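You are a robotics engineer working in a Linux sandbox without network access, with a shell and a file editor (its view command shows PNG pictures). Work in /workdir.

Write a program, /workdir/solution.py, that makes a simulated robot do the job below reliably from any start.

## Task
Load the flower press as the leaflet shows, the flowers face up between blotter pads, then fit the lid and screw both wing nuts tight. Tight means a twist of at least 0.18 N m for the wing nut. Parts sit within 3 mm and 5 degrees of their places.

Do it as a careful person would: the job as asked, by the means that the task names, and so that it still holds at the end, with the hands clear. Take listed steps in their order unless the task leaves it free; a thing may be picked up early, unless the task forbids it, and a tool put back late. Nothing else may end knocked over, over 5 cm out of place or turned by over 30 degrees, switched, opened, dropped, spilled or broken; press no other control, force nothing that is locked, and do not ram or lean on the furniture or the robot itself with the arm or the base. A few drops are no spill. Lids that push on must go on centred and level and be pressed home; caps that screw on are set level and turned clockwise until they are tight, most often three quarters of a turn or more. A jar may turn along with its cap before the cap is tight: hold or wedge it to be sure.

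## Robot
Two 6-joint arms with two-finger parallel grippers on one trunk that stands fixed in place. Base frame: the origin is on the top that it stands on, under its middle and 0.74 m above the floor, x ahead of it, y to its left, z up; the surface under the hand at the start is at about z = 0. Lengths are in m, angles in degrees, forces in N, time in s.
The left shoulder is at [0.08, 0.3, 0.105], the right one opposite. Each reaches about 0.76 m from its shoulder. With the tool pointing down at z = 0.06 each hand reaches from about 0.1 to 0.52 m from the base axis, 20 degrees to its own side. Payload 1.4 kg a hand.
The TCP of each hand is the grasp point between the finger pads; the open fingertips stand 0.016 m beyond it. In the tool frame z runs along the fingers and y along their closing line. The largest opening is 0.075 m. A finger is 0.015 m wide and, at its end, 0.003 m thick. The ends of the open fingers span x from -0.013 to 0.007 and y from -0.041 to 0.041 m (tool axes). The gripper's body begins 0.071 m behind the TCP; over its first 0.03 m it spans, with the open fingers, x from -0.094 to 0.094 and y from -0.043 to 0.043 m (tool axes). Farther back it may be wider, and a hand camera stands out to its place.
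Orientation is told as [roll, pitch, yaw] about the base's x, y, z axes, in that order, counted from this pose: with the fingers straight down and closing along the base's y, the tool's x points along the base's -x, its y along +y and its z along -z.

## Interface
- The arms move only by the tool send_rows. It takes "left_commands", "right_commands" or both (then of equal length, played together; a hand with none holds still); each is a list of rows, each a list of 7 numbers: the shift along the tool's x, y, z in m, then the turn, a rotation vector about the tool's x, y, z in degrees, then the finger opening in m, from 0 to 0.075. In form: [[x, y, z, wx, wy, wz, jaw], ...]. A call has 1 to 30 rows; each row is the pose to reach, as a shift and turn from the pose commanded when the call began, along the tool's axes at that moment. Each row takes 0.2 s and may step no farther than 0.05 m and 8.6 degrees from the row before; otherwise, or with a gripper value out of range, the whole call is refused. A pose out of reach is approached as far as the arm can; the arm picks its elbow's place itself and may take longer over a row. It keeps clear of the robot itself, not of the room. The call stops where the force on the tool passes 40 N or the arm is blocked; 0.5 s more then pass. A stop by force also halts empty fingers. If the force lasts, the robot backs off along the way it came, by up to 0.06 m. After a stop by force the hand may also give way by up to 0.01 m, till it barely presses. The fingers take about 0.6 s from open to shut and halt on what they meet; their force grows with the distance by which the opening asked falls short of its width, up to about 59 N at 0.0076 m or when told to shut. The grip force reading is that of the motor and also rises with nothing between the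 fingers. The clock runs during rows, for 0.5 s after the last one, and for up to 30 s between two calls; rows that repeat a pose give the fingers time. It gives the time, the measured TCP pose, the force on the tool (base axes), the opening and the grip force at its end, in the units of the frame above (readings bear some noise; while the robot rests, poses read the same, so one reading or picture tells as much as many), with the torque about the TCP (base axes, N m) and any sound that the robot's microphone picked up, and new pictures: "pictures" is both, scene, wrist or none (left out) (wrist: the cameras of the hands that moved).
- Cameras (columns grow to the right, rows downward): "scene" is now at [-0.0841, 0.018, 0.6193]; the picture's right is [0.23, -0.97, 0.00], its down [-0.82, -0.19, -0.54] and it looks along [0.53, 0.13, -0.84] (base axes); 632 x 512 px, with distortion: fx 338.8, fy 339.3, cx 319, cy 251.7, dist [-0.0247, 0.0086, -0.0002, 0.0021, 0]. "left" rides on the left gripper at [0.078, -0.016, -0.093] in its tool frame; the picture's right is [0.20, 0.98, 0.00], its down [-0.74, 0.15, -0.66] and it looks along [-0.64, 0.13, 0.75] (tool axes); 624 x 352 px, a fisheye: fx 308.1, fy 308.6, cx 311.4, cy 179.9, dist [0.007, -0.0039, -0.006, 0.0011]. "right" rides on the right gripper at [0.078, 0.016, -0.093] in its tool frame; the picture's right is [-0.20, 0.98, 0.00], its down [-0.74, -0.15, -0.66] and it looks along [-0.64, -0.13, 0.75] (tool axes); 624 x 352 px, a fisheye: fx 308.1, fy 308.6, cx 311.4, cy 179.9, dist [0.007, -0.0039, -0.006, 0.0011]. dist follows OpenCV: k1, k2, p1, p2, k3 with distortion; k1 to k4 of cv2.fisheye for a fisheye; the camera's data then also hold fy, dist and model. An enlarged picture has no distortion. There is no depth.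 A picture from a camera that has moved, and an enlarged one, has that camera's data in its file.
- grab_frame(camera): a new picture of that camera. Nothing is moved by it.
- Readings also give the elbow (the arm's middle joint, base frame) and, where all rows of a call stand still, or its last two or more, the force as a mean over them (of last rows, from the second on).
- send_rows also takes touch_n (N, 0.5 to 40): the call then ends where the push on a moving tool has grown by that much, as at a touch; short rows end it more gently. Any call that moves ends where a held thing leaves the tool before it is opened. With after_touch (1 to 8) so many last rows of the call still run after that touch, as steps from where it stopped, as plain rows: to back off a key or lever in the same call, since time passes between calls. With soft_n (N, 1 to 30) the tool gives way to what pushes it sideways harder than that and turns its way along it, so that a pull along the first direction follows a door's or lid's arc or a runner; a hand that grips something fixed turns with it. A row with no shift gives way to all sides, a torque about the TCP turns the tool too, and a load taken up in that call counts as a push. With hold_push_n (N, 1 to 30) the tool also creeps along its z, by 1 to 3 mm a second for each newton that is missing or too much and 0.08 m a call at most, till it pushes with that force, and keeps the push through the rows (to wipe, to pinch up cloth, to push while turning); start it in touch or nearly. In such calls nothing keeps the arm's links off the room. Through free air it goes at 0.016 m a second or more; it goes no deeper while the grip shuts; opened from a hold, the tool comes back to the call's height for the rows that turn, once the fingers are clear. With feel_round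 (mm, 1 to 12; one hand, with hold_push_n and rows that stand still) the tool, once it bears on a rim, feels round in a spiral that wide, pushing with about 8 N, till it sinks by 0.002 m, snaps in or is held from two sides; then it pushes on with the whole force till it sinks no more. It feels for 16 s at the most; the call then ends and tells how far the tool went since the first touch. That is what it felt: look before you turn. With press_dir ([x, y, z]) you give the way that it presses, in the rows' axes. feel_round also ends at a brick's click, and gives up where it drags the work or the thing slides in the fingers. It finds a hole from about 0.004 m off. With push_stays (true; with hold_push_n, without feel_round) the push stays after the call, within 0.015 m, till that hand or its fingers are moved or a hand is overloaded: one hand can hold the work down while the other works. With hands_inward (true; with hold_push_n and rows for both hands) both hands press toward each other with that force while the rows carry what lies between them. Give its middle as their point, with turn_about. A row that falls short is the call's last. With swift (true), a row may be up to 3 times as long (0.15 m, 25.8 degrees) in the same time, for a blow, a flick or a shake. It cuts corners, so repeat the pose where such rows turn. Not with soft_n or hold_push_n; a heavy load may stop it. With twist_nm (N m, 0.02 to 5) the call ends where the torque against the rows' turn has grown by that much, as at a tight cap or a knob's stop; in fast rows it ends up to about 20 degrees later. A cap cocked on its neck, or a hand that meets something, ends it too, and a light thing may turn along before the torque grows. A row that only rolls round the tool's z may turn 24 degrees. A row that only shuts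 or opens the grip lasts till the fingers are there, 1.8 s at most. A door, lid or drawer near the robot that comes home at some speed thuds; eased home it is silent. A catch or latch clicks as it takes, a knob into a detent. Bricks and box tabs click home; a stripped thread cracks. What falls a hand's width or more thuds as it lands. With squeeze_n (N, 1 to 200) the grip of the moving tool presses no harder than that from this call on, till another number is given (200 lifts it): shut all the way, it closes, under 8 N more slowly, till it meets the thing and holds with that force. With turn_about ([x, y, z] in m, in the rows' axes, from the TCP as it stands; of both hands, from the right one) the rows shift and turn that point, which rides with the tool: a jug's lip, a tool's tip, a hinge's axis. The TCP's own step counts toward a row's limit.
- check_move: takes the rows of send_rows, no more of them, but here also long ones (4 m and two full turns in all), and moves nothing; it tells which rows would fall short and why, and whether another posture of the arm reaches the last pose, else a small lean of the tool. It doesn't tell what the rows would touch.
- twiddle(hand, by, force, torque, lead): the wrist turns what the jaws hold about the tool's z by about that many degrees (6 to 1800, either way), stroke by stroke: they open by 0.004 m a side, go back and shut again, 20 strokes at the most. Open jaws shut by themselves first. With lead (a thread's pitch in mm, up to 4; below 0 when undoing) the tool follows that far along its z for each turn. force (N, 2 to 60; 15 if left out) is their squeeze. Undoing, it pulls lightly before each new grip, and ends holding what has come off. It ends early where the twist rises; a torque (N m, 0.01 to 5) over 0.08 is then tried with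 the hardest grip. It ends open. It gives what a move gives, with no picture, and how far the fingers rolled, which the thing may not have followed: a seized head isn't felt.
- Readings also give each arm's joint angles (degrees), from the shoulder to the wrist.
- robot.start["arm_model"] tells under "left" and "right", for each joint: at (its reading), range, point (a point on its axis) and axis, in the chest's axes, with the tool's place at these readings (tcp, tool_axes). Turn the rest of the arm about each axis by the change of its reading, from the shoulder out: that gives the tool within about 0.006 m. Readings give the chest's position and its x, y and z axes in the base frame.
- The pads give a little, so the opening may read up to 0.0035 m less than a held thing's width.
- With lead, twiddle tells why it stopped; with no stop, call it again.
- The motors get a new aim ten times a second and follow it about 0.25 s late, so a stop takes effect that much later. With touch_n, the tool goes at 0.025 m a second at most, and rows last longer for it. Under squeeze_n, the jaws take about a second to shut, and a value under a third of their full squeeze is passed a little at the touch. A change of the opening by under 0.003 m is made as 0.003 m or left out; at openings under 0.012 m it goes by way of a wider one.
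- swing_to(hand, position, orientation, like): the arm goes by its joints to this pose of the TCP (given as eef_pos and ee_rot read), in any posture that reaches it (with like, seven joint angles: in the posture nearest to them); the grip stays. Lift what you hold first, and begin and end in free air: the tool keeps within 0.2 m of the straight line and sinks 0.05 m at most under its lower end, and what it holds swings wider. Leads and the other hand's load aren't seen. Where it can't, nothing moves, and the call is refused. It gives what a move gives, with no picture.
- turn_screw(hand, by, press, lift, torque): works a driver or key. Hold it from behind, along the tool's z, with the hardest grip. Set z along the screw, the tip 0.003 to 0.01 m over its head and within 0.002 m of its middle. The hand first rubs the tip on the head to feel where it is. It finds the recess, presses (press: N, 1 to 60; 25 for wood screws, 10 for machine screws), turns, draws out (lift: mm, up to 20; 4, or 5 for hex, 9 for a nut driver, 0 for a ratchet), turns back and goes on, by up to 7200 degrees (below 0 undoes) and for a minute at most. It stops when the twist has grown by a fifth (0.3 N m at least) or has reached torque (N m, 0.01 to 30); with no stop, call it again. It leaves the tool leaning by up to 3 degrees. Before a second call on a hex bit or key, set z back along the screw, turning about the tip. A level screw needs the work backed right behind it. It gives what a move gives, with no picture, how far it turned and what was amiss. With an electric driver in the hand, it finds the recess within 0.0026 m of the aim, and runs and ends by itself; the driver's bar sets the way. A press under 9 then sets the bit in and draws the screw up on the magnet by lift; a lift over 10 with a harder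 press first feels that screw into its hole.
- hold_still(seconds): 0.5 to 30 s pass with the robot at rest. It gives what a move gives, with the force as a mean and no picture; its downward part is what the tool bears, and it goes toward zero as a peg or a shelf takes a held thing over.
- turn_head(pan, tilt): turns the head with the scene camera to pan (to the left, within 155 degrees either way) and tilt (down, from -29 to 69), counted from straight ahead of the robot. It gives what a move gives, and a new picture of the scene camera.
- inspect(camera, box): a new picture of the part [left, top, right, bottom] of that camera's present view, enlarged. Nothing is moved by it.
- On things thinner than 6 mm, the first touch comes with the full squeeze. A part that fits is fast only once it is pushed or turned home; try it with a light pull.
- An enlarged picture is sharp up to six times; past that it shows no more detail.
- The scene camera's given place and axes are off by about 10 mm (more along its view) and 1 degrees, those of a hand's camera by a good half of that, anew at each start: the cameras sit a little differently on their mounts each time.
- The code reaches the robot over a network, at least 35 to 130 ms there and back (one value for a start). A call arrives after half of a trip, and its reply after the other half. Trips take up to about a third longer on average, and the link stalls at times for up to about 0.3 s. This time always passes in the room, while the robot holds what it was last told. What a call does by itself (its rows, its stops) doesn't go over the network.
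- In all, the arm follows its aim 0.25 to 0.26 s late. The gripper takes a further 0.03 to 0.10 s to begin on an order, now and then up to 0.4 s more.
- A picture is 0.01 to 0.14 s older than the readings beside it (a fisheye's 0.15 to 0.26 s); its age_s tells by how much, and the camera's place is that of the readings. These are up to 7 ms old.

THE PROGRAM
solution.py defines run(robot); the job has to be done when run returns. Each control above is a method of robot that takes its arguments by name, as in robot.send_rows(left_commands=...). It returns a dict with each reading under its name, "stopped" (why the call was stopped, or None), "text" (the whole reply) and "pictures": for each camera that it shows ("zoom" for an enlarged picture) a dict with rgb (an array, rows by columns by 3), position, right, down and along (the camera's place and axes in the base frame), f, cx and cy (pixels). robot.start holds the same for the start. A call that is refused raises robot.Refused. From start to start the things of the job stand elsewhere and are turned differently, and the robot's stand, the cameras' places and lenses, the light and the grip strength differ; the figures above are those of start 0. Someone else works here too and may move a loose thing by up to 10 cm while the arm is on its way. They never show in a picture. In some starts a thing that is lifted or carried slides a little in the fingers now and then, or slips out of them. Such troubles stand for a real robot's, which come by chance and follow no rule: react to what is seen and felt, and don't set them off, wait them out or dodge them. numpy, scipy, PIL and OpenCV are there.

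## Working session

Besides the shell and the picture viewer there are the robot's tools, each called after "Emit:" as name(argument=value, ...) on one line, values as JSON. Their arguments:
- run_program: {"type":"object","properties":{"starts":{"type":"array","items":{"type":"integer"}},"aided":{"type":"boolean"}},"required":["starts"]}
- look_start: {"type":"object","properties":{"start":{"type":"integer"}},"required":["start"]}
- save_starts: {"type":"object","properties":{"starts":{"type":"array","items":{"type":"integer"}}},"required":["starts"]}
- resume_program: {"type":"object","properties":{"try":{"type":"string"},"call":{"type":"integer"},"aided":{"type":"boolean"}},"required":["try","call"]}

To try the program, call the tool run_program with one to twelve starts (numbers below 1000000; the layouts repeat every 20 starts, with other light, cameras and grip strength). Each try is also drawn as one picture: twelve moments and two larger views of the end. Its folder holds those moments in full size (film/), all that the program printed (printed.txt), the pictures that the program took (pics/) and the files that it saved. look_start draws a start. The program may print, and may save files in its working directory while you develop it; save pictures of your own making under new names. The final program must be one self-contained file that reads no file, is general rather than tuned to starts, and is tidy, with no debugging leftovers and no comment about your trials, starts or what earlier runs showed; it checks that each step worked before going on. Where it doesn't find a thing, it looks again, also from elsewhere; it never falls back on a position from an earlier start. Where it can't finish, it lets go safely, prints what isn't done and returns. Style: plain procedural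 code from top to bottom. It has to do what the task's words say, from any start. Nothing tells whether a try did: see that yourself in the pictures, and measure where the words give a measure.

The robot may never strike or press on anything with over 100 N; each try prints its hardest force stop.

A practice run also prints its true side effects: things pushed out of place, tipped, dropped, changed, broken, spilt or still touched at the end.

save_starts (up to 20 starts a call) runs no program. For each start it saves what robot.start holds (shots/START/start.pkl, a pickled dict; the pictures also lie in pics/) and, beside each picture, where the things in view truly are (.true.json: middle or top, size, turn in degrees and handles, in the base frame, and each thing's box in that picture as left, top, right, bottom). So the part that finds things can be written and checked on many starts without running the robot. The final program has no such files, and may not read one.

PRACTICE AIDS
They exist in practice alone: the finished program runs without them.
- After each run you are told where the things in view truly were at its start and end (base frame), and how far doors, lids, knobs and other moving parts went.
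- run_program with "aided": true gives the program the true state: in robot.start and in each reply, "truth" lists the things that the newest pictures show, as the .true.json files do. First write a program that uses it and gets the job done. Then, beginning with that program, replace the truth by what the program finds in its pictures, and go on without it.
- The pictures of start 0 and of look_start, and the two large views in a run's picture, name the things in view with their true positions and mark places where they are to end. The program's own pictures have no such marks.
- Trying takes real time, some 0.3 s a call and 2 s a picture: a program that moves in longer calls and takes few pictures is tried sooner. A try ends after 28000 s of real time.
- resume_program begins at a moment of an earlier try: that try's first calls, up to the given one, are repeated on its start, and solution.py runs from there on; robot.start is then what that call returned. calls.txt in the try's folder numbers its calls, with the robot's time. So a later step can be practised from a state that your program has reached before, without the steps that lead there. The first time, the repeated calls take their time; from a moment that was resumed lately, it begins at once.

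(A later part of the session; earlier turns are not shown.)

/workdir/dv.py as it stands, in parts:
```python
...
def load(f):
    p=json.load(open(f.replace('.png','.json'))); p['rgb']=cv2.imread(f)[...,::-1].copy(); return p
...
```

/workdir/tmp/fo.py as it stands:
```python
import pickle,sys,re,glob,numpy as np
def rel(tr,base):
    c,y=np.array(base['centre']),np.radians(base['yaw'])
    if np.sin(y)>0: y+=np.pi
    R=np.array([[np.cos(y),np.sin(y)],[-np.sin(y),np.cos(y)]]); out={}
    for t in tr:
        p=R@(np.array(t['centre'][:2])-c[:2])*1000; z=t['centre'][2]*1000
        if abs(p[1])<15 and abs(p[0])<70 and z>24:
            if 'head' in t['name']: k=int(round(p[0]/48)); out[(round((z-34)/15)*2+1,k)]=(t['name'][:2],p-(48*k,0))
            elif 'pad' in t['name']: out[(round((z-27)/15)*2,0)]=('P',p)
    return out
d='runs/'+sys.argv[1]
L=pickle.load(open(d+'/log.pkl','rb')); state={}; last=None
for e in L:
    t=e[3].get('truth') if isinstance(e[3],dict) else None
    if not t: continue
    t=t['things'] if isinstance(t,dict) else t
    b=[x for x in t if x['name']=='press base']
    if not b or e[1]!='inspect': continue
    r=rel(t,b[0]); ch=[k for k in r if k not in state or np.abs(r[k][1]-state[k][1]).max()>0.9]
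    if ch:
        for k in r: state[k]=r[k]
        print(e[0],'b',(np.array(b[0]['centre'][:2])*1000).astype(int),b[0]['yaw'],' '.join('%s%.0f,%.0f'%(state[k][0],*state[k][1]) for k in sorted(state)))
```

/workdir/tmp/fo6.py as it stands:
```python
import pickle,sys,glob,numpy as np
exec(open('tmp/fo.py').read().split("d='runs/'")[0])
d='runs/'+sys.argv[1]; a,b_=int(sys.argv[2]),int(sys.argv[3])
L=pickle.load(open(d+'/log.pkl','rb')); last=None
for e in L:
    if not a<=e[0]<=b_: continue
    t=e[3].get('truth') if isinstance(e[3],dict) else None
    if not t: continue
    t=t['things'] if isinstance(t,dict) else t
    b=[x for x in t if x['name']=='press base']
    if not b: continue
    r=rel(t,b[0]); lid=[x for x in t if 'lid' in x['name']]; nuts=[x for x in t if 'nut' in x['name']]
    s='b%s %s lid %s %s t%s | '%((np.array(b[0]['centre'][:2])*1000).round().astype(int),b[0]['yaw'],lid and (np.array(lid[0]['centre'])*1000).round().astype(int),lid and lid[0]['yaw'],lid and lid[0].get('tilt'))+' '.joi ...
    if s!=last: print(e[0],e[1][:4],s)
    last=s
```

```bash
cd /workdir; cat > tmp/fo7.py <<'E'
# jumps of flowers after the lid is on
import pickle,sys,glob,numpy as np
exec(open('tmp/fo.py').read().split("d='runs/'")[0])
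for d in sorted(glob.glob('runs/%s*'%sys.argv[1])):
    L=pickle.load(open(d+'/log.pkl','rb')); last={}; on=False; prev=None
    dbg=open(d+'/dbg.txt').read().split('\n')
    for e in L:
        t=e[3].get('truth') if isinstance(e[3],dict) else None
        if not t: continue
        t=t['things'] if isinstance(t,dict) else t
        b=[x for x in t if x['name']=='press base']; lid=[x for x in t if 'lid' in x['name']]
        if not b or not lid: continue
        on=on or .075<lid[0]['centre'][2]<.083
        if not on: continue
        r=rel(t,b[0]); j=[]
        for k,v in r.items():
            if k[0]%2 and k in last and np.linalg.norm(v[1]-last[k])>float(sys.argv[2]): j.append('%s:%s->%s'%(k,last[k].round(0),v[1].round(0)))
            last[k]=v[1]
        if j:
            sc=[l for l in dbg if 'SCREW' in l and int(l[1:].split()[0])<e[0]]
            print(d[-7:],e[0],e[1][:4],'prev',prev,sc and sc[-1][-14:],'lid',round(lid[0]['centre'][2]*1000),lid[0].get('tilt'),*j)
        prev=e[0]
E
python3 tmp/fo7.py 040 1.9 | cut -c1-200
```

```text
start40 484 send prev 483 ] SCREW 1 89.7 lid 81 0 (3, 1):[-1.  2.]->[-1. -0.] (5, 1):[0. 1.]->[ 0. -1.]
start40 554 send prev 553  SCREW -1 89.7 lid 80 0 (1, -1):[-0.  0.]->[ 1. -2.] (3, -1):[1. 1.]->[ 2. -1.] (5, -1):[1. 1.]->[ 2. -1.]
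start40 577 send prev 576  SCREW -1 89.7 lid 80 0 (5, 1):[ 0. -2.]->[ 1. -0.]
start40 578 send prev 577  SCREW -1 89.7 lid 80 0 (5, 1):[ 1. -0.]->[ 0. -2.]
start40 645 send prev 644 ] SCREW 1 88.4 lid 81 0 (1, -1):[-0.  0.]->[ 1. -2.] (3, -1):[1. 1.]->[ 2. -1.]
start40 669 send prev 668 ] SCREW 1 87.9 lid 81 0 (1, 1):[ 2. -0.]->[-1. -1.] (1, 0):[2. 0.]->[-1. -1.] (1, -1):[ 1. -1.]->[-1. -2.] (3, 0):[2. 1.]->[-1. -1.] (3, -1):[2. 0.]->[ 0. -1.] (3, 1):[1. 1.]
start41 667 send prev 666  SCREW -1 86.6 lid 81 0 (5, 1):[ 0. -0.]->[-5. -0.]
start41 759 send prev 758  SCREW -1 85.5 lid 80 0 (1, -1):[ 1. -0.]->[-0.  1.] (5, -1):[ 2. -1.]->[1. 0.]
start42 729 send prev 728  SCREW -1 86.3 lid 80 0 (1, 1):[ 0. -0.]->[ 1. -2.] (3, 1):[1. 1.]->[ 2. -1.]
start43 477 send prev 476 ] SCREW 1 89.3 lid 80 0 (5, 1):[1. 1.]->[ 2. -1.]
start43 478 send prev 477 ] SCREW 1 89.3 lid 80 0 (5, 1):[ 2. -1.]->[1. 1.]
start43 530 send prev 529  SCREW -1 89.3 lid 81 1 (1, -1):[-0.  0.]->[-1. -2.] (3, -1):[1. 0.]->[ 0. -2.] (5, -1):[-0.  0.]->[ 0. -3.]
start43 569 send prev 568  SCREW -1 89.3 lid 80 0 (1, -1):[-1.  0.]->[ 0. -2.]
start43 577 send prev 576  SCREW -1 89.3 lid 81 0 (1, 1):[ 0. -0.]->[-1. -2.] (3, 1):[ 1. -0.]->[ 0. -2.]
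start43 600 send prev 599 ] SCREW 1 88.7 lid 81 0 (1, 1):[ 0. -2.]->[-1. -0.]
start45 533 send prev 532 ] SCREW 1 89.8 lid 80 0 (1, 0):[-1.  0.]->[ 1. -1.] (5, -1):[-0.  0.]->[1. 2.] (5, 0):[-1.  0.]->[ 1. -1.]
start45 553 send prev 552 ] SCREW 1 89.8 lid 80 0 (5, 1):[ 1. -1.]->[0. 1.]
start45 593 send prev 592  SCREW -1 89.8 lid 80 0 (1, -1):[2. 0.]->[-0. -1.] (1, 1):[ 0. -0.]->[-2. -1.] (1, 0):[ 1. -1.]->[-1. -2.] (3, -1):[1. 2.]->[-1.  1.] (3, 1):[ 1. -0.]->[-1. -1.] (3, 0):[1. 1
start45 768 send prev 767  SCREW -1 86.9 lid 81 0 (1, 1):[0. 1.]->[-1. -1.]
start45 877 send prev 876 ] SCREW 1 85.2 lid 80 0 (5, 1):[0. 1.]->[ 0. -1.]
start46 601 send prev 600  SCREW -1 89.4 lid 81 1 (1, 0):[0. 1.]->[-0. -1.] (1, 1):[-0.  0.]->[-1. -1.] (3, -1):[ 1. -1.]->[ 1. -3.] (3, 1):[2. 1.]->[ 0. -1.] (3, 0):[2. 2.]->[ 1. -0.] (5, -1):[1. 0.]
start46 614 send prev 613  SCREW -1 89.4 lid 80 0 (1, 0):[-0. -1.]->[0. 1.] (1, -1):[-0. -2.]->[-0.  1.] (3, -1):[-1. -3.]->[ 0. -0.] (5, -1):[-0. -1.]->[-0.  1.] (5, 0):[-1. -2.]->[0. 0.]
start46 718 send prev 717  SCREW -1 87.5 lid 81 0 (5, 0):[-1.  0.]->[ 1. -0.]
start46 730 send prev 729 ] SCREW 1 87.2 lid 81 0 (5, 0):[ 1. -0.]->[3. 0.] (5, 1):[ 1. -0.]->[ 4. -0.]
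start47 654 send prev 653  SCREW -1 88.2 lid 81 0 (1, 1):[ 1. -0.]->[ 2. -2.]
start47 677 send prev 676  SCREW -1 87.7 lid 81 0 (1, 0):[2. 1.]->[ 1. -1.] (3, 0):[1. 1.]->[ 1. -1.]
start48 605 send prev 604 ] SCREW 1 90.2 lid 80 0 (1, 1):[-1. -2.]->[ 0. -0.] (3, 1):[ 1. -0.]->[2. 2.]
start48 654 send prev 653  SCREW -1 90.2 lid 81 0 (3, 1):[ 2. -0.]->[1. 2.]
start48 661 send prev 660  SCREW -1 90.2 lid 80 0 (3, 1):[1. 2.]->[ 2. -0.]
start48 734 send prev 733 ] SCREW 1 88.6 lid 81 0 (1, 1):[-1. -2.]->[ 0. -0.] (3, 1):[ 1. -0.]->[2. 2.]
start49 539 send prev 538  SCREW -1 90.0 lid 80 0 (3, -1):[1. 0.]->[ 1. -2.] (5, -1):[-0.  0.]->[ 0. -2.]
start49 559 send prev 558 ] SCREW 1 89.5 lid 80 0 (1, 1):[-0.  2.]->[-2. -0.] (1, 0):[0. 0.]->[-2. -1.] (3, 1):[-0.  2.]->[-1. -0.] (3, 0):[0. 0.]->[-1. -2.] (5, 1):[1. 1.]->[-1. -0.]
start49 781 send prev 780  SCREW -1 85.9 lid 80 0 (5, -1):[-1.  1.]->[-0. -1.]
start50 661 send prev 660  SCREW -1 87.1 lid 81 0 (5, -1):[1. 1.]->[ 1. -1.]
start50 673 send prev 672 ] SCREW 1 87.5 lid 81 0 (5, -1):[ 1. -3.]->[ 1. -6.]
start51 448 send prev 447 ] SCREW 1 90.2 lid 81 1 (5, 1):[-1.  1.]->[ 0. -1.]
start51 450 send prev 449 ] SCREW 1 90.2 lid 80 0 (5, 1):[ 0. -1.]->[-1.  1.]
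start51 745 send prev 744  SCREW -1 86.2 lid 80 0 (1, 1):[ 1. -0.]->[-0. -2.]
start51 773 send prev 772  SCREW -1 85.7 lid 80 0 (5, 1):[1. 1.]->[ 2. -1.]
```

```bash
cd /workdir; python3 tmp/fo6.py 040_start46 690 770 | cut -c1-160; awk -F'[][ ]' '$2>=690 && $2<=770' runs/040_start46/dbg.txt | grep -E "turned|ROUND|lid|MISH|push" | cut -c1-150
```

```text
690 insp b[367 142] 108.0 lid [368 142  81] 108.0 t0 | y-0,-0 y0,1 y-1,0 p-1,-1 p1,1 p0,0 p-0,-0 p0,0 p0,0 | 97/96
692 send b[367 142] 108.0 lid [368 143  81] 108.0 t0 | y-0,1 y0,1 y-1,0 p-0,-0 p1,2 p0,0 p-0,1 p-1,0 p0,0 | 96/-83
693 send b[367 142] 108.0 lid [368 143  81] 108.0 t0 | y-0,1 y1,2 y-1,0 p-0,-0 p1,2 p0,0 p-0,1 p-1,0 p0,0 | 96/-83
706 send b[367 143] 108.0 lid [368 143  81] 108.0 t0 | y1,1 y0,1 y0,0 p1,-0 p2,2 p1,-0 p1,1 p0,0 p1,-0 | 96/-83
707 send b[367 142] 108.0 lid [368 143  81] 108.0 t0 | y-0,1 y0,1 y-1,-1 p-0,-0 p1,2 p0,0 p-0,1 p-1,0 p0,0 | 96/-83
718 send b[367 143] 108.0 lid [368 143  81] 108.0 t0 | y1,1 y0,1 y0,-1 p1,-0 p1,1 p1,-0 p1,1 p1,-0 p1,-1 | 96/97
719 send b[367 143] 108.0 lid [368 143  81] 108.0 t0 | y1,1 y0,1 y0,-1 p1,-0 p1,1 p1,-0 p1,1 p1,-0 p1,-0 | 96/97
728 send b[367 143] 108.0 lid [368 143  81] 108.0 t0 | y-0,1 y0,1 y0,-1 p1,-0 p1,1 p1,-0 p1,1 p1,-0 p1,-0 | 96/97
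730 send b[367 143] 108.0 lid [368 142  81] 108.0 t0 | y1,1 y0,1 y0,-1 p1,-0 p1,1 p1,-0 p2,0 p3,0 p4,-0 | 96/97
731 send b[367 143] 108.0 lid [368 142  81] 108.0 t0 | y1,1 y0,1 y0,-1 p1,-0 p1,1 p1,-0 p2,0 p4,-0 p4,-0 | 96/97
741 send b[367 143] 108.0 lid [368 142  81] 108.0 t0 | y-0,1 y0,1 y0,-1 p1,-0 p1,1 p1,-0 p2,0 p4,-0 p4,-0 | 96/97
742 send b[367 143] 108.0 lid [368 142  81] 108.0 t0 | y-0,1 y0,1 y0,-1 p1,-0 p1,1 p1,-0 p2,0 p4,1 p4,-0 | 96/97
743 send b[367 143] 108.0 lid [368 142  81] 108.0 t0 | y1,1 y0,1 y0,-1 p0,-1 p1,1 p1,-0 p2,0 p5,0 p5,-1 | 95/-53
744 send b[367 143] 108.0 lid [368 141  81] 109.0 t0 | y1,1 y0,1 y0,-1 p1,-2 p1,1 p1,-0 p2,-1 p5,-1 p5,-1 | 95/-84
754 send b[367 143] 108.0 lid [368 142  81] 109.0 t0 | y1,1 y0,1 y0,-1 p1,-2 p1,1 p1,-0 p2,-1 p5,-1 p5,-1 | 95/-84
755 send b[367 143] 108.0 lid [368 141  81] 109.0 t0 | y1,1 y0,1 y0,-1 p1,-2 p1,1 p1,-0 p2,-1 p5,-1 p5,-1 | 95/-84
756 send b[367 143] 108.0 lid [367 141  81] 108.0 t0 | y1,1 y0,1 y0,-1 p1,-2 p1,1 p1,-0 p2,-1 p5,-1 p5,-1 | 95/-84
757 send b[367 143] 108.0 lid [366 141  81] 108.0 t0 | y1,1 y0,1 y0,-1 p1,-2 p1,-0 p1,-1 p2,-1 p5,-2 p5,-1 | 95/-84
767 send b[367 143] 108.0 lid [366 141  81] 108.0 t0 | y1,1 y0,1 y0,-1 p0,-1 p1,-0 p1,-1 p2,-1 p5,-2 p5,-1 | 95/-84
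769 send b[367 143] 108.0 lid [367 141  81] 108.0 t0 | y1,1 y0,1 y0,-1 p0,-1 p1,1 p1,-1 p2,-1 p5,-2 p5,-1 | 95/-84
[692 2320s] turned True 179 z 88.3 0.0129 [0.3, 0.1, -0.1] [-0.01, 0.1, -0.01] [343.69 217.13  91.37]
[696 2330s] lid 0.96 [ 0.18  0.3   0.86  0.2   0.29 -0.21] slope -0.80
[696 2330s] ROUND 1 rise -0.31
[707 2378s] turned True 180 z 88.0 0.0129 [-0.6, 0.5, -1.0] [-0.01, 0.01, 0.03] [392.52  59.01  90.71]
[711 2386s] lid 0.94 [ 0.16  0.39  0.95  0.15  0.18 -0.19] slope -0.56
[711 2386s] ROUND -1 rise -0.08
[718 2438s] turned True 179 z 87.8 0.0129 [0.1, 0.2, -0.2] [-0.02, 0.04, 0.04] [342.78 218.97  90.33]
[722 2448s] lid 0.94 [ 0.25  0.08  0.67  0.22  0.14 -0.19] slope -0.71
[722 2448s] ROUND 1 rise -0.23
[731 2535s] turned True 178 z 87.5 0.0129 [-5.8, 2.8, -0.1] [0.01, 0.0, 0.01] [391.73  57.99  89.36]
[735 2547s] lid 0.94 [ 0.79 -1.01  0.82  0.17  0.23 -0.17] slope -0.66
[735 2547s] ROUND -1 rise -0.17
[744 2633s] turned True 180 z 87.3 0.0129 [-1.6, -0.9, -0.6] [-0.01, 0.15, 0.12] [343.68 217.83  89.38]
[748 2645s] lid 0.92 [ 0.01 -1.38  0.74 -0.28 -0.2   0.9 ] slope 0.95
[748 2645s] ROUND 1 rise 1.43
[757 2712s] turned True 178 z 87.0 0.0129 [-7.0, 4.3, -6.1] [-0.07, -0.1, 0.05] [392.57  59.34  90.25]
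[761 2722s] lid 0.93 [-1.29 -1.4   0.9  -0.11 -0.07 -0.15] slope 0.38
[761 2722s] ROUND 1 rise 0.86
[770 2786s] turned True 180 z 86.5 0.0129 [-4.4, 2.1, 0.2] [-0.03, -0.04, 0.06] [392.38  58.45  89.  ]
```

```bash
cd /workdir; python3 tmp/fo6.py 040_start50 600 735 | cut -c1-160; awk -F'[][ ]' '$2>=600 && $2<=770' runs/040_start50/dbg.txt | grep -E "turned|ROUND|lid|MISH|push|!!" | cut -c1-170
```

```text
600 send b[324 117] -91.0 lid [324 117  81] -91.0 t0 | y1,0 y0,0 y-1,1 p2,0 p1,0 p0,-0 p1,0 p1,-1 p0,-1 | 96/66
607 send b[324 117] -91.0 lid [324 117  81] -91.0 t0 | y1,0 y0,0 y-1,1 p2,0 p1,0 p0,-0 p1,0 p1,-1 p1,-1 | 96/65
608 send b[324 117] -91.0 lid [324 117  81] -91.0 t0 | y1,0 y0,0 y-1,1 p2,0 p1,0 p0,-0 p2,0 p1,-1 p1,-1 | 95/-113
620 send b[324 117] -91.0 lid [324 117  81] -91.0 t0 | y-0,0 y0,0 y-1,1 p2,0 p1,0 p0,-0 p1,0 p1,-1 p0,-1 | 95/-113
621 send b[324 117] -91.0 lid [324 118  81] -91.0 t0 | y-0,0 y-1,1 y-1,1 p1,0 p0,0 p0,-0 p1,0 p1,-1 p0,-1 | 95/-113
622 send b[324 117] -91.0 lid [324 118  81] -91.0 t0 | y-0,0 y-1,-0 y-1,1 p1,0 p0,0 p0,-0 p1,0 p1,-1 p0,-1 | 95/-113
633 send b[324 117] -91.0 lid [324 118  81] -91.0 t0 | y-0,0 y-1,-0 y-1,-0 p1,0 p0,0 p0,-0 p1,0 p1,-1 p0,-1 | 95/-115
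634 send b[324 117] -92.0 lid [324 118  81] -91.0 t1 | y-0,-1 y-1,1 y-1,2 p1,-1 p0,0 p-0,2 p1,0 p0,0 p0,-0 | 95/66
646 send b[324 117] -91.0 lid [324 118  81] -91.0 t1 | y-0,0 y-1,-0 y-1,1 p1,0 p0,0 p0,-0 p1,1 p0,0 p0,-1 | 95/66
647 send b[324 118] -92.0 lid [325 118  81] -92.0 t1 | y1,-1 y-0,1 y-1,2 p2,0 p1,0 p-0,2 p2,0 p1,0 p0,-0 | 95/66
659 send b[324 118] -92.0 lid [325 118  81] -92.0 t1 | y1,0 y-0,1 y-1,2 p2,0 p1,1 p-0,2 p2,1 p1,0 p0,1 | 95/66
660 send b[324 118] -92.0 lid [325 118  81] -92.0 t0 | y1,0 y-0,1 y-1,2 p2,0 p1,1 p-0,2 p1,1 p1,0 p0,-0 | 95/66
661 send b[324 118] -92.0 lid [325 118  81] -92.0 t0 | y1,0 y-0,1 y-1,2 p2,0 p1,1 p-0,2 p1,-1 p1,0 p0,-0 | 95/66
662 send b[324 118] -92.0 lid [325 118  81] -92.0 t0 | y1,0 y-0,1 y-1,2 p2,0 p1,1 p-0,2 p1,-2 p1,0 p0,-0 | 95/66
672 send b[324 118] -92.0 lid [325 119  81] -92.0 t0 | y-0,-1 y-1,1 y-2,1 p1,0 p1,0 p0,1 p1,-3 p1,0 p0,-1 | 95/64
673 send b[324 118] -92.0 lid [325 119  81] -92.0 t0 | y-0,-1 y-1,-0 y-2,1 p1,0 p1,0 p0,1 p1,-6 p0,0 p0,-1 | 95/38
674 send b[324 118] -92.0 lid [325 119  81] -92.0 t0 | y-0,-1 y-1,-0 y-2,1 p2,0 p1,0 p0,1 p1,-7 p0,0 p0,-1 | 95/38
675 swin b[324 118] -92.0 lid [325 119  81] -92.0 t0 | y-0,-1 y-1,-0 y-2,1 p2,0 p1,0 p0,1 p1,-8 p0,0 p0,-2 | 95/38
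678 send b[324 119] -92.0 lid [325 119  81] -92.0 t0 | y1,-1 y0,0 y-2,-0 p2,0 p2,0 p0,1 p1,-8 p1,0 p0,-2 | 95/38
679 send b[323 119] -92.0 lid [325 119  80] -92.0 t0 | y1,0 y-0,1 y-2,1 p2,1 p2,1 p-0,2 p1,-7 p1,1 p0,-1 | 95/38
680 send b[324 118] -92.0 lid [325 119  80] -92.0 t1 | y-0,-1 y-1,-0 y-3,-0 p1,0 p1,0 p-1,1 p0,-8 p0,0 p0,-2 | 94/-107
681 send b[323 118] -92.0 lid [325 119  80] -92.0 t1 | y-0,0 y-1,1 y-3,1 p1,1 p1,1 p-1,2 p0,-7 p-0,1 p0,-1 | 94/-112
682 send b[323 118] -92.0 lid [325 119  80] -92.0 t1 | y-0,0 y-1,1 y-3,1 p2,1 p1,1 p-1,1 p0,-8 p-0,1 p0,-1 | 95/-112
683 send b[323 118] -92.0 lid [325 119  80] -92.0 t1 | y-0,0 y-1,1 y-4,1 p2,1 p1,1 p-1,1 p0,-8 p-0,1 p0,-1 | 95/-112
691 send b[323 119] -92.0 lid [324 119  80] -92.0 t1 | y1,0 y-0,1 y-3,1 p3,0 p2,0 p0,1 p1,-9 p1,0 p0,-2 | 95/-111
692 send b[323 119] -92.0 lid [324 119  80] -92.0 t1 | y1,0 y-0,1 y-4,-0 p3,0 p2,0 p0,1 p1,-9 p1,0 p0,-2 | 94/-110
693 send b[323 119] -92.0 lid [324 120  80] -92.0 t0 | y1,0 y-0,1 y-4,-0 p3,0 p2,0 p0,1 p1,-9 p1,0 p0,-2 | 94/-110
694 send b[323 119] -92.0 lid [324 119  80] -92.0 t0 | y1,0 y-0,1 y-4,-0 p3,0 p2,0 p0,1 p1,-9 p1,0 p0,-2 | 94/-110
695 send b[323 119] -92.0 lid [324 119  80] -92.0 t0 | y1,0 y-0,1 y-5,-0 p3,0 p2,0 p0,1 p1,-9 p1,0 p0,-2 | 95/-110
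706 send b[323 119] -92.0 lid [324 120  80] -92.0 t0 | y-0,0 y-1,1 y-5,-0 p3,0 p2,0 p0,1 p1,-9 p1,0 p0,-2 | 95/-110
707 send b[323 119] -92.0 lid [324 120  80] -92.0 t0 | y-0,0 y-1,1 y-5,-0 p3,0 p2,0 p0,1 p1,-9 p1,0 p0,-2 | 94/-110
708 send b[323 119] -92.0 lid [324 120  80] -92.0 t0 | y-0,0 y-1,1 y-5,-0 p3,0 p2,0 p0,1 p1,-9 p1,0 p0,-2 | 94/-153
713 send b[323 119] -92.0 lid [324 120  80] -92.0 t0 | y-0,0 y-1,1 y-6,-1 p3,0 p2,0 p0,1 p1,-9 p1,0 p0,-2 | 95/-153
724 send b[323 119] -92.0 lid [324 120  80] -92.0 t0 | y-0,0 y-1,1 y-6,-1 p3,0 p2,0 p0,1 p1,-9 p1,0 p0,-2 | 94/-153
729 send b[323 119] -92.0 lid [324 120  80] -92.0 t0 | y-0,0 y-1,1 y-6,-1 p3,1 p2,0 p0,1 p1,-9 p1,0 p0,-2 | 94/-153
730 send b[323 119] -92.0 lid [324 120  80] -92.0 t0 | y-0,0 y-1,1 y-6,-1 p3,1 p2,0 p0,1 p1,-9 p1,0 p0,-2 | 95/-153
[608 2245s] turned True 178 z 88.8 0.0125 [-0.3, 0.0, -0.2] [0.04, -0.09, 0.07] [330.31  38.48  91.42]
[612 2254s] lid 0.99 [-0.41  0.98  0.82  0.23  0.08  0.5 ] slope -0.67
[612 2254s] ROUND -1 rise -0.56
[621 2307s] turned True 180 z 88.4 0.0129 [1.6, -0.5, -0.5] [0.12, 0.07, 0.03] [332.81 202.8   90.62]
[625 2317s] lid 0.99 [-0.5   0.99  0.87  0.29  0.07  0.41] slope -0.85
[625 2317s] ROUND 1 rise -0.74
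[634 2372s] turned True 179 z 88.3 0.0125 [-2.7, 1.6, -0.1] [0.06, -0.11, 0.1] [331.13  38.45  90.46]
[638 2381s] lid 0.99 [0.34 1.02 0.96 0.74 0.05 0.45] slope -2.14
[638 2381s] ROUND -1 rise -2.03
[647 2439s] turned True 179 z 87.9 0.0129 [-0.5, -1.1, -0.2] [0.16, 0.1, 0.07] [333.81 204.38  90.57]
[651 2450s] lid 0.95 [ 0.96  0.91  0.82  0.59  0.01 -0.11] slope -1.70
[651 2450s] ROUND -1 rise -1.59
[660 2504s] turned True 180 z 87.4 0.0129 [0.3, -0.6, -0.4] [0.18, -0.05, 0.05] [334.66 203.85  90.06]
[664 2518s] lid 0.94 [ 1.06  0.91  0.5   0.37  0.08 -0.09] slope -1.06
[664 2518s] ROUND 1 rise -0.95
[673 2550s] !! call 673 send_rows stopped in row 5 (left hand): the torque grew by the amount asked; the commanded pose is now the measured one
[673 2550s] turned False 178 z 87.8 0.0129 [-0.7, 0.1, -0.5] [0.14, 0.12, -0.08] [324.31  36.31  89.96]
[681 2624s] turned True 153 z 87.7 0.0129 [-4.4, 4.1, 0.6] [0.02, -0.09, 0.07] [327.64  37.28  88.7 ]
[685 2639s] lid 0.94 [ 1.    0.82  0.28  0.53  0.04 -0.  ] slope -1.52
[685 2639s] ROUND -1 rise -1.41
[694 2722s] turned True 179 z 86.9 0.0129 [-2.1, 1.6, -0.6] [0.04, -0.11, 0.01] [333.21 203.08  89.23]
[698 2738s] lid 0.95 [ 1.17  0.86  0.29  0.38  0.13 -0.08] slope -1.08
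[698 2738s] ROUND 1 rise -0.97
[708 2775s] !! call 708 send_rows stopped in row 10 (left hand): the torque grew by the amount asked; the commanded pose is now the measured one
[708 2775s] turned False 182 z 87.3 0.0129 [0.0, -0.5, 1.0] [0.06, 0.03, 0.02] [324.24  37.67  88.96]
[710 2784s]    push 3.5 yaw 3.9 0.0129 [-0.4, -0.6, 13.6] [0.0, -0.11, 0.43] [323.44  37.22  87.99]
[711 2789s]    push 4.0 yaw 3.6 0.0129 [-1.1, -0.9, 13.4] [0.06, -0.06, 0.5] [323.3   37.44  87.99]
[717 2805s] lid 0.94 [ 1.09  0.9   0.51  0.35  0.12 -0.08] slope -0.99
[717 2805s] ROUND -1 rise -0.88
[725 2843s] !! call 725 send_rows stopped in row 12 (left hand): the torque grew by the amount asked; the commanded pose is now the measured one
[725 2843s] turned False 179 z 86.4 0.0129 [-1.3, 1.4, 1.5] [-0.18, -0.19, -0.01] [333.72 203.89  89.  ]
[727 2854s]    push 3.5 yaw 18.1 0.0129 [-1.7, -0.5, 12.5] [-0.07, -0.14, 0.36] [333.6  203.26  88.55]
[728 2859s]    push 4.0 yaw 17.9 0.0129 [-0.8, 0.0, 12.5] [-0.02, -0.12, 0.51] [333.31 203.46  88.46]
[734 2877s] end lid 0.94 [ 0.99  0.81  0.23  0.37  0.05 -0.08]
```

```bash
cd /workdir; cat > tmp/st.py <<'E'
# per-stroke table: flower movement against the rest of the stack
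import pickle,sys,glob,re,numpy as np
def world(t):
    t=t['things'] if isinstance(t,dict) else t
    b=[x for x in t if x['name']=='press base']
    if not b: return None
    c,y=np.array(b[0]['centre']),np.radians(b[0]['yaw'])
    if np.sin(y)>0: y+=np.pi
    R=np.array([[np.cos(y),np.sin(y)],[-np.sin(y),np.cos(y)]]); out={}
    for q in t:
        p=R@(np.array(q['centre'][:2])-c[:2])*1000; z=q['centre'][2]*1000
        if 'head' in q['name'] and abs(p[1])<25 and abs(p[0])<75 and z>24: out[(round((z-34)/15),int(round(p[0]/48)))]=(p,q['yaw']-np.degrees(y))
    return out
def resid(a,b):
    ks=[k for k in a if k in b]
    if len(ks)<7: return {}
    D=np.array([b[k][0]-a[k][0] for k in ks]); X=np.array([k[1] for k in ks],float)
    w=np.ones(len(ks))
    for _ in range(8):
        mx=np.average(D[:,0],weights=w); A=np.c_[np.ones(len(ks)),X]; co=np.linalg.lstsq(A*np.sqrt(w)[:,None],D[:,1]*np.sqrt(w),rcond=None)[0]
        r=D-np.c_[np.full(len(ks),mx),A@co]; w=1/np.maximum(np.linalg.norm(r,axis=1),0.5)
    dy=np.array([(b[k][1]-a[k][1]+180)%360-180 for k in ks]); dy-=np.median(dy)
    return {k:(r[i],dy[i]) for i,k in enumerate(ks)}
def strokes(d):
    L={e[0]:e for e in pickle.load(open(d+'/log.pkl','rb'))}
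    W={n:world(e[3]['truth']) for n,e in L.items() if isinstance(e[3],dict) and e[3].get('truth')}
    W={n:w for n,w in W.items() if w and len(w)>=8}
    rows=[]; side=0; slope=None; g=None; top=None
    ck=sorted(glob.glob(d+'/ck_lid*.pkl'))
    if not ck: return rows
    top=pickle.load(open(ck[0],'rb'))[1]['top']*1000
    for l in open(d+'/dbg.txt'):
        m=re.match(r'\[(\d+) (\d+)s\] (.*)',l)
        if not m: continue
        n,t,s=int(m.group(1)),int(m.group(2)),m.group(3)
        if s.startswith('SCREW'): side=int(s.split()[1])
        elif s.startswith('lid ') and 'slope' in s:
            slope=float(s.split()[-1])
            if rows and rows[-1]['after'] is None: rows[-1]['after']=slope
        elif s.startswith('width'): g=(n,t)
        elif s.startswith('turned') and side and g:
            f=s.replace('[',' ').replace(']',' ').split()
            a=max([k for k in W if k<g[0]],default=None); b=min([k for k in W if k>n+1],default=None)
            close=any(len(L[k][2].get('left_commands',[]))==2 and 'twist_nm' not in L[k][2] for k in range(g[0]+1,n) if k in L and k==g[0]+1)
            rows.append(dict(n=n,side=side,z=float(f[4]),top=top,tip=float(f[-1]),free=f[1],before=slope,after=None,t=t-g[1],close=close,r=resid(W[a],W[b]) if a and b else {}))
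            g=(n+2,t)
    return rows
if __name__=='__main__':
  for d in sorted(glob.glob('runs/%s*'%sys.argv[1])):
    R=strokes(d)
    if not R: continue
    print(d,'top %.1f'%R[0]['top'])
    for r in R:
        big=' '.join('%d,%+d:(%.0f %.0f|%.0f)'%(*k,*v[0],v[1]) for k,v in r['r'].items() if np.linalg.norm(v[0])>1.5 or abs(v[1])>3)
        if r['z']<r['top']+float(sys.argv[2]) or big: print(' ',r['n'],'%+d'%r['side'],'z%.1f'%(r['z']-r['top']),'tip%.1f'%(r['tip']-r['top']),'B' if r['close'] else '-',r['free'][0],'%ds'%r['t'],r['before'],'>',r['after'],big)
E
python3 tmp/st.py 040 1.8 | cut -c1-170
```

```text
runs/040_start40 top 86.7
  659 -1 z1.6 tip3.4 - T 38s -0.03 > 0.18 
  670 +1 z1.5 tip3.6 - T 37s 0.18 > 0.43 
  683 -1 z1.1 tip3.6 B T 48s 0.43 > 0.41 
  698 +1 z1.0 tip3.2 B T 46s 0.41 > 0.27 
  711 -1 z0.6 tip2.2 B T 51s 0.27 > 0.18 
  726 +1 z0.5 tip3.1 B T 57s 0.18 > 0.19 
  741 -1 z0.1 tip2.0 B T 59s 0.19 > 0.54 
  756 +1 z0.0 tip1.9 B T 52s 0.54 > -0.12 
  771 -1 z-0.4 tip2.1 B T 56s -0.12 > 0.44 
  788 +1 z-0.5 tip1.1 B T 57s 0.44 > -0.04 
  800 -1 z-0.9 tip2.2 B F 29s -0.04 > 0.07 
  816 +1 z-1.0 tip2.2 B F 23s 0.07 > None 
runs/040_start41 top 86.8
  612 -1 z1.6 tip3.7 - T 42s -0.65 > -0.93 
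  625 +1 z1.4 tip5.2 - T 43s -0.93 > -0.83 
  638 -1 z1.1 tip2.9 B T 59s -0.83 > -0.82 
  651 -1 z0.6 tip2.8 B T 54s -0.82 > -0.79 
  668 -1 z0.1 tip2.1 B T 78s -0.79 > 0.21 2,+1:(-5 -0|1)
  683 +1 z0.9 tip2.5 B T 48s 0.21 > 0.45 
  696 +1 z0.4 tip3.3 B T 52s 0.45 > 0.13 
  708 -1 z-0.4 tip2.7 B F 18s 0.13 > None 
  732 -1 z-0.6 tip2.0 B T 54s 0.13 > 0.69 
  747 +1 z-0.1 tip3.4 B T 60s 0.69 > 0.13 
  762 -1 z-1.0 tip0.9 B T 57s 0.13 > 0.38 
  775 +1 z-0.6 tip1.9 B T 67s 0.38 > -0.14 
  787 -1 z-1.5 tip0.6 B F 21s -0.14 > 0.04 
  806 +1 z-1.1 tip1.2 B F 14s 0.04 > None 
runs/040_start42 top 86.2
  642 +1 z1.4 tip4.3 - T 41s -0.34 > -0.13 
  653 -1 z1.4 tip4.2 - T 35s -0.13 > -0.24 
  666 +1 z0.9 tip3.5 B T 52s -0.24 > -0.36 
  679 -1 z0.9 tip3.8 B T 66s -0.36 > 0.53 
  694 +1 z0.4 tip1.8 B T 51s 0.53 > 0.04 
  706 -1 z0.4 tip4.3 B F 19s 0.04 > None 
  732 -1 z0.2 tip2.9 B T 53s 0.04 > 0.4 
  745 +1 z-0.1 tip3.3 B T 51s 0.4 > -0.14 
  758 -1 z-0.2 tip2.7 B T 47s -0.14 > -0.01 
  774 +1 z-0.6 tip2.3 B F 18s -0.01 > 0.32 
  791 -1 z-0.7 tip1.1 B F 17s 0.32 > None 
runs/040_start43 top 86.3
  647 +1 z1.7 tip4.5 - T 32s -0.13 > -0.07 
  658 -1 z1.4 tip3.8 - T 29s -0.07 > -0.01 
  671 +1 z1.2 tip5.3 - T 36s -0.01 > 0.24 
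  684 -1 z0.9 tip3.9 B T 45s 0.24 > -0.11 
  697 +1 z0.7 tip4.1 B T 45s -0.11 > -0.45 
  712 -1 z0.5 tip2.1 B T 48s -0.45 > -0.14 
  725 +1 z0.2 tip3.2 B T 46s -0.14 > -0.87 
  739 -1 z0.0 tip3.5 B F 16s -0.87 > None 
  764 -1 z-0.2 tip3.0 B F 51s -0.87 > -0.2 
  781 +1 z-0.3 tip1.9 B T 52s -0.2 > -0.33 
  793 +1 z-0.8 tip2.3 B F 20s -0.33 > None 
runs/040_start45 top 86.8
  696 +1 z1.7 tip4.7 - T 46s -0.37 > -0.04 
  709 -1 z1.4 tip3.0 - T 40s -0.04 > -0.34 
  726 +1 z1.2 tip3.3 - T 42s -0.34 > -0.06 
  741 -1 z0.9 tip3.1 B T 64s -0.06 > -0.4 
  756 +1 z0.7 tip2.3 B T 63s -0.4 > -0.25 
  771 -1 z0.4 tip2.6 B T 65s -0.25 > -0.06 
  786 +1 z0.2 tip2.7 B T 53s -0.06 > -0.46 
  801 -1 z-0.1 tip2.6 B T 66s -0.46 > 0.55 
  820 +1 z-0.3 tip3.7 B T 54s 0.55 > -0.23 
  835 -1 z-0.6 tip1.2 B T 57s -0.23 > 0.08 
  848 +1 z-0.8 tip1.5 B T 58s 0.08 > -0.23 
  863 -1 z-1.1 tip1.5 B T 62s -0.23 > -0.11 
  877 +1 z-1.3 tip2.2 B F 19s -0.11 > 0.1 
  896 -1 z-1.6 tip0.4 B F 18s 0.1 > None 
runs/040_start46 top 86.4
  707 +1 z1.6 tip4.3 - T 31s -0.8 > -0.56 
  718 -1 z1.4 tip3.9 - T 39s -0.56 > -0.71 
  731 +1 z1.1 tip2.9 B T 73s -0.71 > -0.66 2,+0:(3 0|0) 2,+1:(3 0|0)
  744 -1 z0.9 tip2.9 B T 68s -0.66 > 0.95 
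  757 +1 z0.6 tip3.8 B T 53s 0.95 > 0.38 
  770 +1 z0.1 tip2.6 B T 49s 0.38 > -0.23 
  783 -1 z0.4 tip2.0 B T 50s -0.23 > 0.21 
  796 +1 z-0.4 tip1.8 B T 63s 0.21 > -0.14 
  809 -1 z-0.1 tip1.0 B T 58s -0.14 > 0.09 
  823 +1 z-0.9 tip2.5 B F 20s 0.09 > -0.22 
  842 -1 z-0.6 tip1.0 B F 27s -0.22 > None 
runs/040_start47 top 86.2
  690 +1 z1.6 tip3.9 - T 40s -0.82 > -0.7 
  701 -1 z1.3 tip4.4 - T 41s -0.7 > -0.58 
  716 +1 z1.1 tip2.8 B T 55s -0.58 > -0.67 
  731 -1 z0.8 tip2.6 B T 65s -0.67 > -0.76 
  746 +1 z0.6 tip2.9 B T 64s -0.76 > -0.54 
  759 -1 z0.3 tip2.5 B T 67s -0.54 > 0.74 
  774 +1 z0.1 tip2.5 B T 57s 0.74 > 0.15 2,+1:(-0 2|-1)
  787 -1 z-0.2 tip2.7 B T 63s 0.15 > 0.38 
  800 +1 z-0.4 tip1.5 B T 56s 0.38 > 0.03 
  813 -1 z-0.7 tip2.0 B T 58s 0.03 > 0.4 
  830 +1 z-0.9 tip1.7 B T 61s 0.4 > -0.15 
  842 -1 z-1.2 tip0.6 B F 20s -0.15 > -0.24 
  858 +1 z-1.4 tip2.3 B F 20s -0.24 > None 
runs/040_start48 top 87.2
  735 +1 z1.7 tip4.0 - T 36s 0.73 > 0.88 
  748 -1 z1.6 tip3.8 - T 34s 0.88 > 0.65 
  763 +1 z1.2 tip5.1 - T 37s 0.65 > 0.73 
  777 -1 z1.1 tip4.6 B F 12s 0.73 > None 
  801 -1 z0.9 tip3.1 B T 58s 0.73 > 0.57 
  816 +1 z0.7 tip3.3 B T 48s 0.57 > 1.03 
  829 -1 z0.5 tip2.6 B T 44s 1.03 > 0.71 
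  841 +1 z0.2 tip3.5 B F 24s 0.71 > None 
  866 +1 z-0.0 tip2.8 B T 54s 0.71 > -0.4 
  879 -1 z-0.0 tip3.2 B T 47s -0.4 > -0.07 
  892 -1 z-0.5 tip2.1 B T 47s -0.07 > 0.62 
  909 +1 z-0.4 tip1.0 B T 54s 0.62 > -0.04 
  924 -1 z-1.0 tip1.3 B T 53s -0.04 > 0.63 
  938 +1 z-0.9 tip2.4 B F 16s 0.63 > 0.7 
  957 -1 z-1.5 tip0.6 B F 16s 0.7 > None 
runs/040_start49 top 87.0
  610 +1 z1.8 tip3.8 - T 46s 0.45 > 0.34 
  621 -1 z1.8 tip4.3 - T 37s 0.34 > 0.41 
  634 +1 z1.3 tip5.1 - T 45s 0.41 > 0.52 
  647 -1 z1.3 tip3.8 - T 42s 0.52 > 0.65 
  662 +1 z0.8 tip2.7 B T 57s 0.65 > 0.63 
  674 -1 z0.8 tip3.7 B F 20s 0.63 > None 
  698 -1 z0.6 tip3.7 B T 56s 0.63 > 0.39 
  711 +1 z0.3 tip3.3 B T 63s 0.39 > 0.4 
  726 -1 z0.2 tip2.2 B T 75s 0.4 > 0.5 
  741 +1 z-0.2 tip2.1 B T 74s 0.5 > 0.45 
  756 -1 z-0.3 tip3.0 B T 66s 0.45 > 1.04 
  769 +1 z-0.7 tip2.5 B T 63s 1.04 > 0.26 
  782 -1 z-0.8 tip2.7 B T 57s 0.26 > 0.73 
  796 +1 z-1.2 tip2.5 B F 29s 0.73 > 0.6 
  829 -1 z-1.3 tip1.3 B F 19s 0.6 > None 
  852 -1 z-1.5 tip1.5 B T 40s 0.6 > 0.83 
  864 +1 z-1.5 tip0.5 B F 41s 0.83 > 0.67 
  883 -1 z-1.8 tip0.7 B F 21s 0.67 > None 
runs/040_start50 top 86.1
  647 -1 z1.8 tip4.4 - T 40s -2.14 > -1.7 
  660 -1 z1.3 tip3.9 - T 38s -1.7 > -1.06 2,-1:(-1 -2|-1)
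  673 +1 z1.7 tip3.8 - F 13s -1.06 > None 2,-1:(1 -5|0)
  681 +1 z1.6 tip2.6 B T 58s -1.06 > -1.52 0,+1:(-2 -1|0)
  694 -1 z0.8 tip3.1 B T 65s -1.52 > -1.08 0,+1:(-2 -1|0)
  708 +1 z1.2 tip2.8 B F 19s -1.08 > -0.99 
  725 -1 z0.3 tip2.9 B F 23s -0.99 > None 
runs/040_start51 top 87.2
  606 +1 z1.7 tip4.1 - T 41s -0.03 > -0.2 
  619 -1 z1.4 tip4.5 - T 43s -0.2 > -0.32 
  630 +1 z1.2 tip4.4 - T 51s -0.32 > -0.3 
  644 -1 z0.9 tip3.5 B F 11s -0.3 > None 
  668 -1 z0.8 tip4.2 B T 64s -0.3 > -0.38 
  681 +1 z0.7 tip3.9 B T 59s -0.38 > -0.3 
  694 -1 z0.3 tip2.8 B T 64s -0.3 > -0.06 
  707 +1 z0.2 tip1.9 B T 67s -0.06 > -0.4 
  720 -1 z-0.2 tip2.5 B T 72s -0.4 > 0.71 
  735 +1 z-0.3 tip2.5 B T 50s 0.71 > 0.09 
  748 -1 z-0.7 tip1.6 B T 56s 0.09 > 0.65 
  761 +1 z-0.8 tip2.1 B T 59s 0.65 > -0.26 
  776 -1 z-1.2 tip0.3 B T 66s -0.26 > 0.12 
  788 +1 z-1.3 tip1.2 B F 25s 0.12 > 0.31 
  805 -1 z-1.7 tip0.5 B F 21s 0.31 > None 
```

```bash
cd /workdir; for r in 035 034; do python3 tmp/st.py $r -9 | cut -c1-150; done; python3 tmp/fo3.py 035 | cut -c1-150;  python3 tmp/fo3.py 034 | cut -c1-150
```

```text
runs/035_start20 top 87.0
runs/035_start21 top 86.7
runs/035_start22 top 86.7
runs/035_start24 top 86.5
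  828 +1 z0.4 tip3.2 B T 40s -0.56 > -1.01 2,-1:(0 -2|0)
runs/035_start25 top 86.4
runs/035_start27 top 87.0
runs/035_start28 top 86.4
runs/035_start29 top 86.2
runs/035_start32 top 86.1
runs/035_start33 top 86.3
runs/035_start34 top 87.2
runs/035_start37 top 86.4
runs/034_start10 top 86.0
runs/034_start11 top 87.3
runs/034_start13 top 86.5
  472 +1 z1.3 tip4.0 - T 38s -0.12 > -6.25 1,-1:(2 1|0)
  492 -1 z6.3 tip8.3 - T 59s -6.25 > None 1,-1:(5 3|-1) 2,+0:(2 -1|0) 2,-1:(6 -0|0)
  500 -1 z5.8 tip9.2 - T 41s -6.25 > None 1,-1:(5 -0|0) 2,+0:(4 -1|0) 2,-1:(8 -1|-1)
  506 -1 z5.3 tip8.1 - T 38s -6.25 > None 1,-1:(3 1|-1) 1,+0:(2 0|0) 2,+0:(3 -1|1) 2,-1:(3 -2|0)
  516 -1 z4.8 tip8.3 - T 46s -6.25 > None 1,-1:(4 3|-16) 1,+0:(4 -1|6) 2,+0:(-0 -2|9) 2,-1:(2 -3|-6)
runs/034_start15 top 86.4
runs/034_start16 top 86.8
runs/034_start18 top 86.7
runs/034_start19 top 86.4
runs/034_start3 top 86.9
runs/034_start6 top 86.1
runs/034_start7 top 86.1
start20 lid on 413 | first 1.5 1.0 0.8 1.2 1.0 0.8 1.2 0.0 1.0 | last 1.1 0.5 0.6 0.1 0.5 1.1 0.6 1.1 0.2 | pads 1.0 1.1 1.1 1.1 | tilt 0 []
start21 lid on 358 | first 1.4 1.0 1.0 1.0 1.0 0.0 1.4 1.0 1.0 | last 1.8 1.2 1.3 1.5 1.0 0.5 2.5 1.2 1.7 | pads 1.0 1.2 1.6 1.1 | tilt 0 []
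start22 lid on 342 | first 1.4 2.0 1.0 2.2 2.8 1.0 1.0 1.0 1.0 | last 0.9 1.5 1.0 1.1 1.4 0.7 1.9 1.6 1.8 | pads 1.4 0.4 1.7 1.8 | tilt 0 []
start24 lid on 409 | first 2.1 2.0 2.0 1.0 0.0 1.2 1.2 1.4 2.0 | last 2.0 2.5 2.0 1.0 0.0 1.0 1.8 2.2 1.7 | pads 1.1 1.1 1.1 1.0 | tilt 0 []
start25 lid on 373 | first 0.0 1.0 1.0 1.4 1.0 1.4 1.0 1.0 1.0 | last 1.0 1.7 2.4 0.8 1.5 1.2 10.9 8.0 5.2 | pads 1.4 1.1 1.4 0.5 | tilt 19 [(385, 12)
start27 lid on 396 | first 0.2 1.0 0.8 1.2 0.0 1.0 2.0 1.0 0.2 | last 1.3 2.1 0.6 1.0 1.5 1.6 3.2 1.6 2.0 | pads 1.6 1.6 1.9 2.2 | tilt 0 []
start28 lid on 450 | first 1.4 0.0 1.4 0.0 0.0 1.0 1.0 1.4 1.0 | last 0.7 0.6 1.1 1.5 1.1 1.2 1.5 1.0 0.5 | pads 1.0 0.8 0.4 1.1 | tilt 0 []
start29 lid on 379 | first 0.2 2.2 2.3 2.3 3.0 3.1 2.3 2.2 1.5 | last 0.7 1.8 1.8 2.1 2.5 2.5 1.0 2.2 1.0 | pads 1.0 1.4 0.7 1.4 | tilt 0 []
start32 lid on 408 | first 1.4 0.0 1.0 1.0 0.0 0.0 1.4 1.4 1.0 | last 1.9 1.0 0.3 1.7 0.8 0.5 1.7 2.0 1.6 | pads 0.0 1.0 1.0 2.2 | tilt 0 []
start33 lid on 374 | first 1.0 1.0 0.0 0.0 1.0 1.0 1.4 1.0 0.0 | last 0.9 1.0 1.1 0.1 0.0 0.4 0.9 0.0 0.4 | pads 0.0 0.0 1.0 0.4 | tilt 0 []
start34 lid on 408 | first 1.4 2.8 1.4 0.0 1.4 1.0 2.2 2.2 1.0 | last 0.5 1.8 0.7 1.0 2.0 0.2 0.5 1.1 0.7 | pads 1.5 1.0 0.0 1.5 | tilt 0 []
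start37 lid on 379 | first 1.0 2.0 1.0 2.2 1.0 1.0 1.0 1.0 1.4 | last 0.3 1.7 1.1 1.1 0.5 0.3 1.0 1.0 2.2 | pads 1.1 1.2 0.6 0.8 | tilt 0 []
start10 lid on 349 | first 1.4 0.0 1.4 1.0 1.4 1.0 1.4 0.0 1.0 | last 1.4 0.2 1.0 1.3 1.4 1.1 1.4 1.0 0.8 | pads 1.0 1.0 0.8 0.9 | tilt 0 []
start11 lid on 357 | first 1.4 0.0 0.0 1.0 1.4 0.0 1.0 1.4 1.3 | last 0.8 1.6 1.0 1.0 1.4 1.0 2.0 1.0 1.9 | pads 0.5 0.8 1.4 2.0 | tilt 0 []
start13 lid on 358 | first 0.0 2.2 2.0 1.0 1.0 1.0 0.0 1.0 0.0 | last 0.9 2.1 2.9 17.1 9.1 1.3 18.7 7.0 0.3 | pads 1.3 1.0 1.4 1.1 | tilt 0 []
start14 lid on None | first  | last  | pads  | tilt 0 []
start15 lid on 390 | first 1.0 1.0 1.0 1.4 1.0 0.0 0.0 1.0 1.0 | last 1.2 1.4 1.1 1.8 1.0 0.5 1.1 1.0 1.2 | pads 1.0 2.0 1.0 1.4 | tilt 0 []
start16 lid on 354 | first 1.0 0.0 1.0 1.0 0.0 0.0 1.4 0.0 2.2 | last 2.4 0.4 2.0 0.8 0.2 1.9 2.1 1.5 2.5 | pads 0.4 1.1 1.5 1.3 | tilt 0 []
start18 lid on 460 | first 2.0 1.0 1.0 2.2 1.4 3.0 1.4 2.0 1.4 | last 2.3 0.3 1.2 0.6 1.3 2.2 0.6 2.4 1.2 | pads 0.8 1.0 1.0 1.5 | tilt 0 []
start19 lid on 466 | first 0.0 1.0 1.4 1.0 1.0 0.0 0.0 0.0 0.1 | last 0.8 0.4 0.2 1.7 0.4 1.3 1.7 1.6 2.1 | pads 0.8 0.7 1.5 1.6 | tilt 0 []
_start3 lid on 467 | first 1.0 1.4 1.0 1.0 1.0 1.4 0.0 1.0 1.4 | last 1.4 2.3 2.4 0.2 1.1 1.0 1.2 1.1 0.5 | pads 1.4 0.9 0.3 1.6 | tilt 0 []
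_start6 lid on 425 | first 0.8 0.0 0.8 0.8 2.0 1.4 0.8 1.0 0.3 | last 0.7 0.2 0.6 1.2 2.2 0.7 1.2 0.8 0.9 | pads 0.5 1.6 0.9 2.0 | tilt 0 []
_start7 lid on 437 | first 2.0 2.0 0.8 1.0 0.0 2.2 1.3 1.0 1.0 | last 2.9 2.2 2.6 2.1 1.7 1.5 0.5 0.0 0.7 | pads 1.0 1.4 1.7 1.4 | tilt 0 []
_start8 lid on None | first  | last  | pads  | tilt 0 []
```

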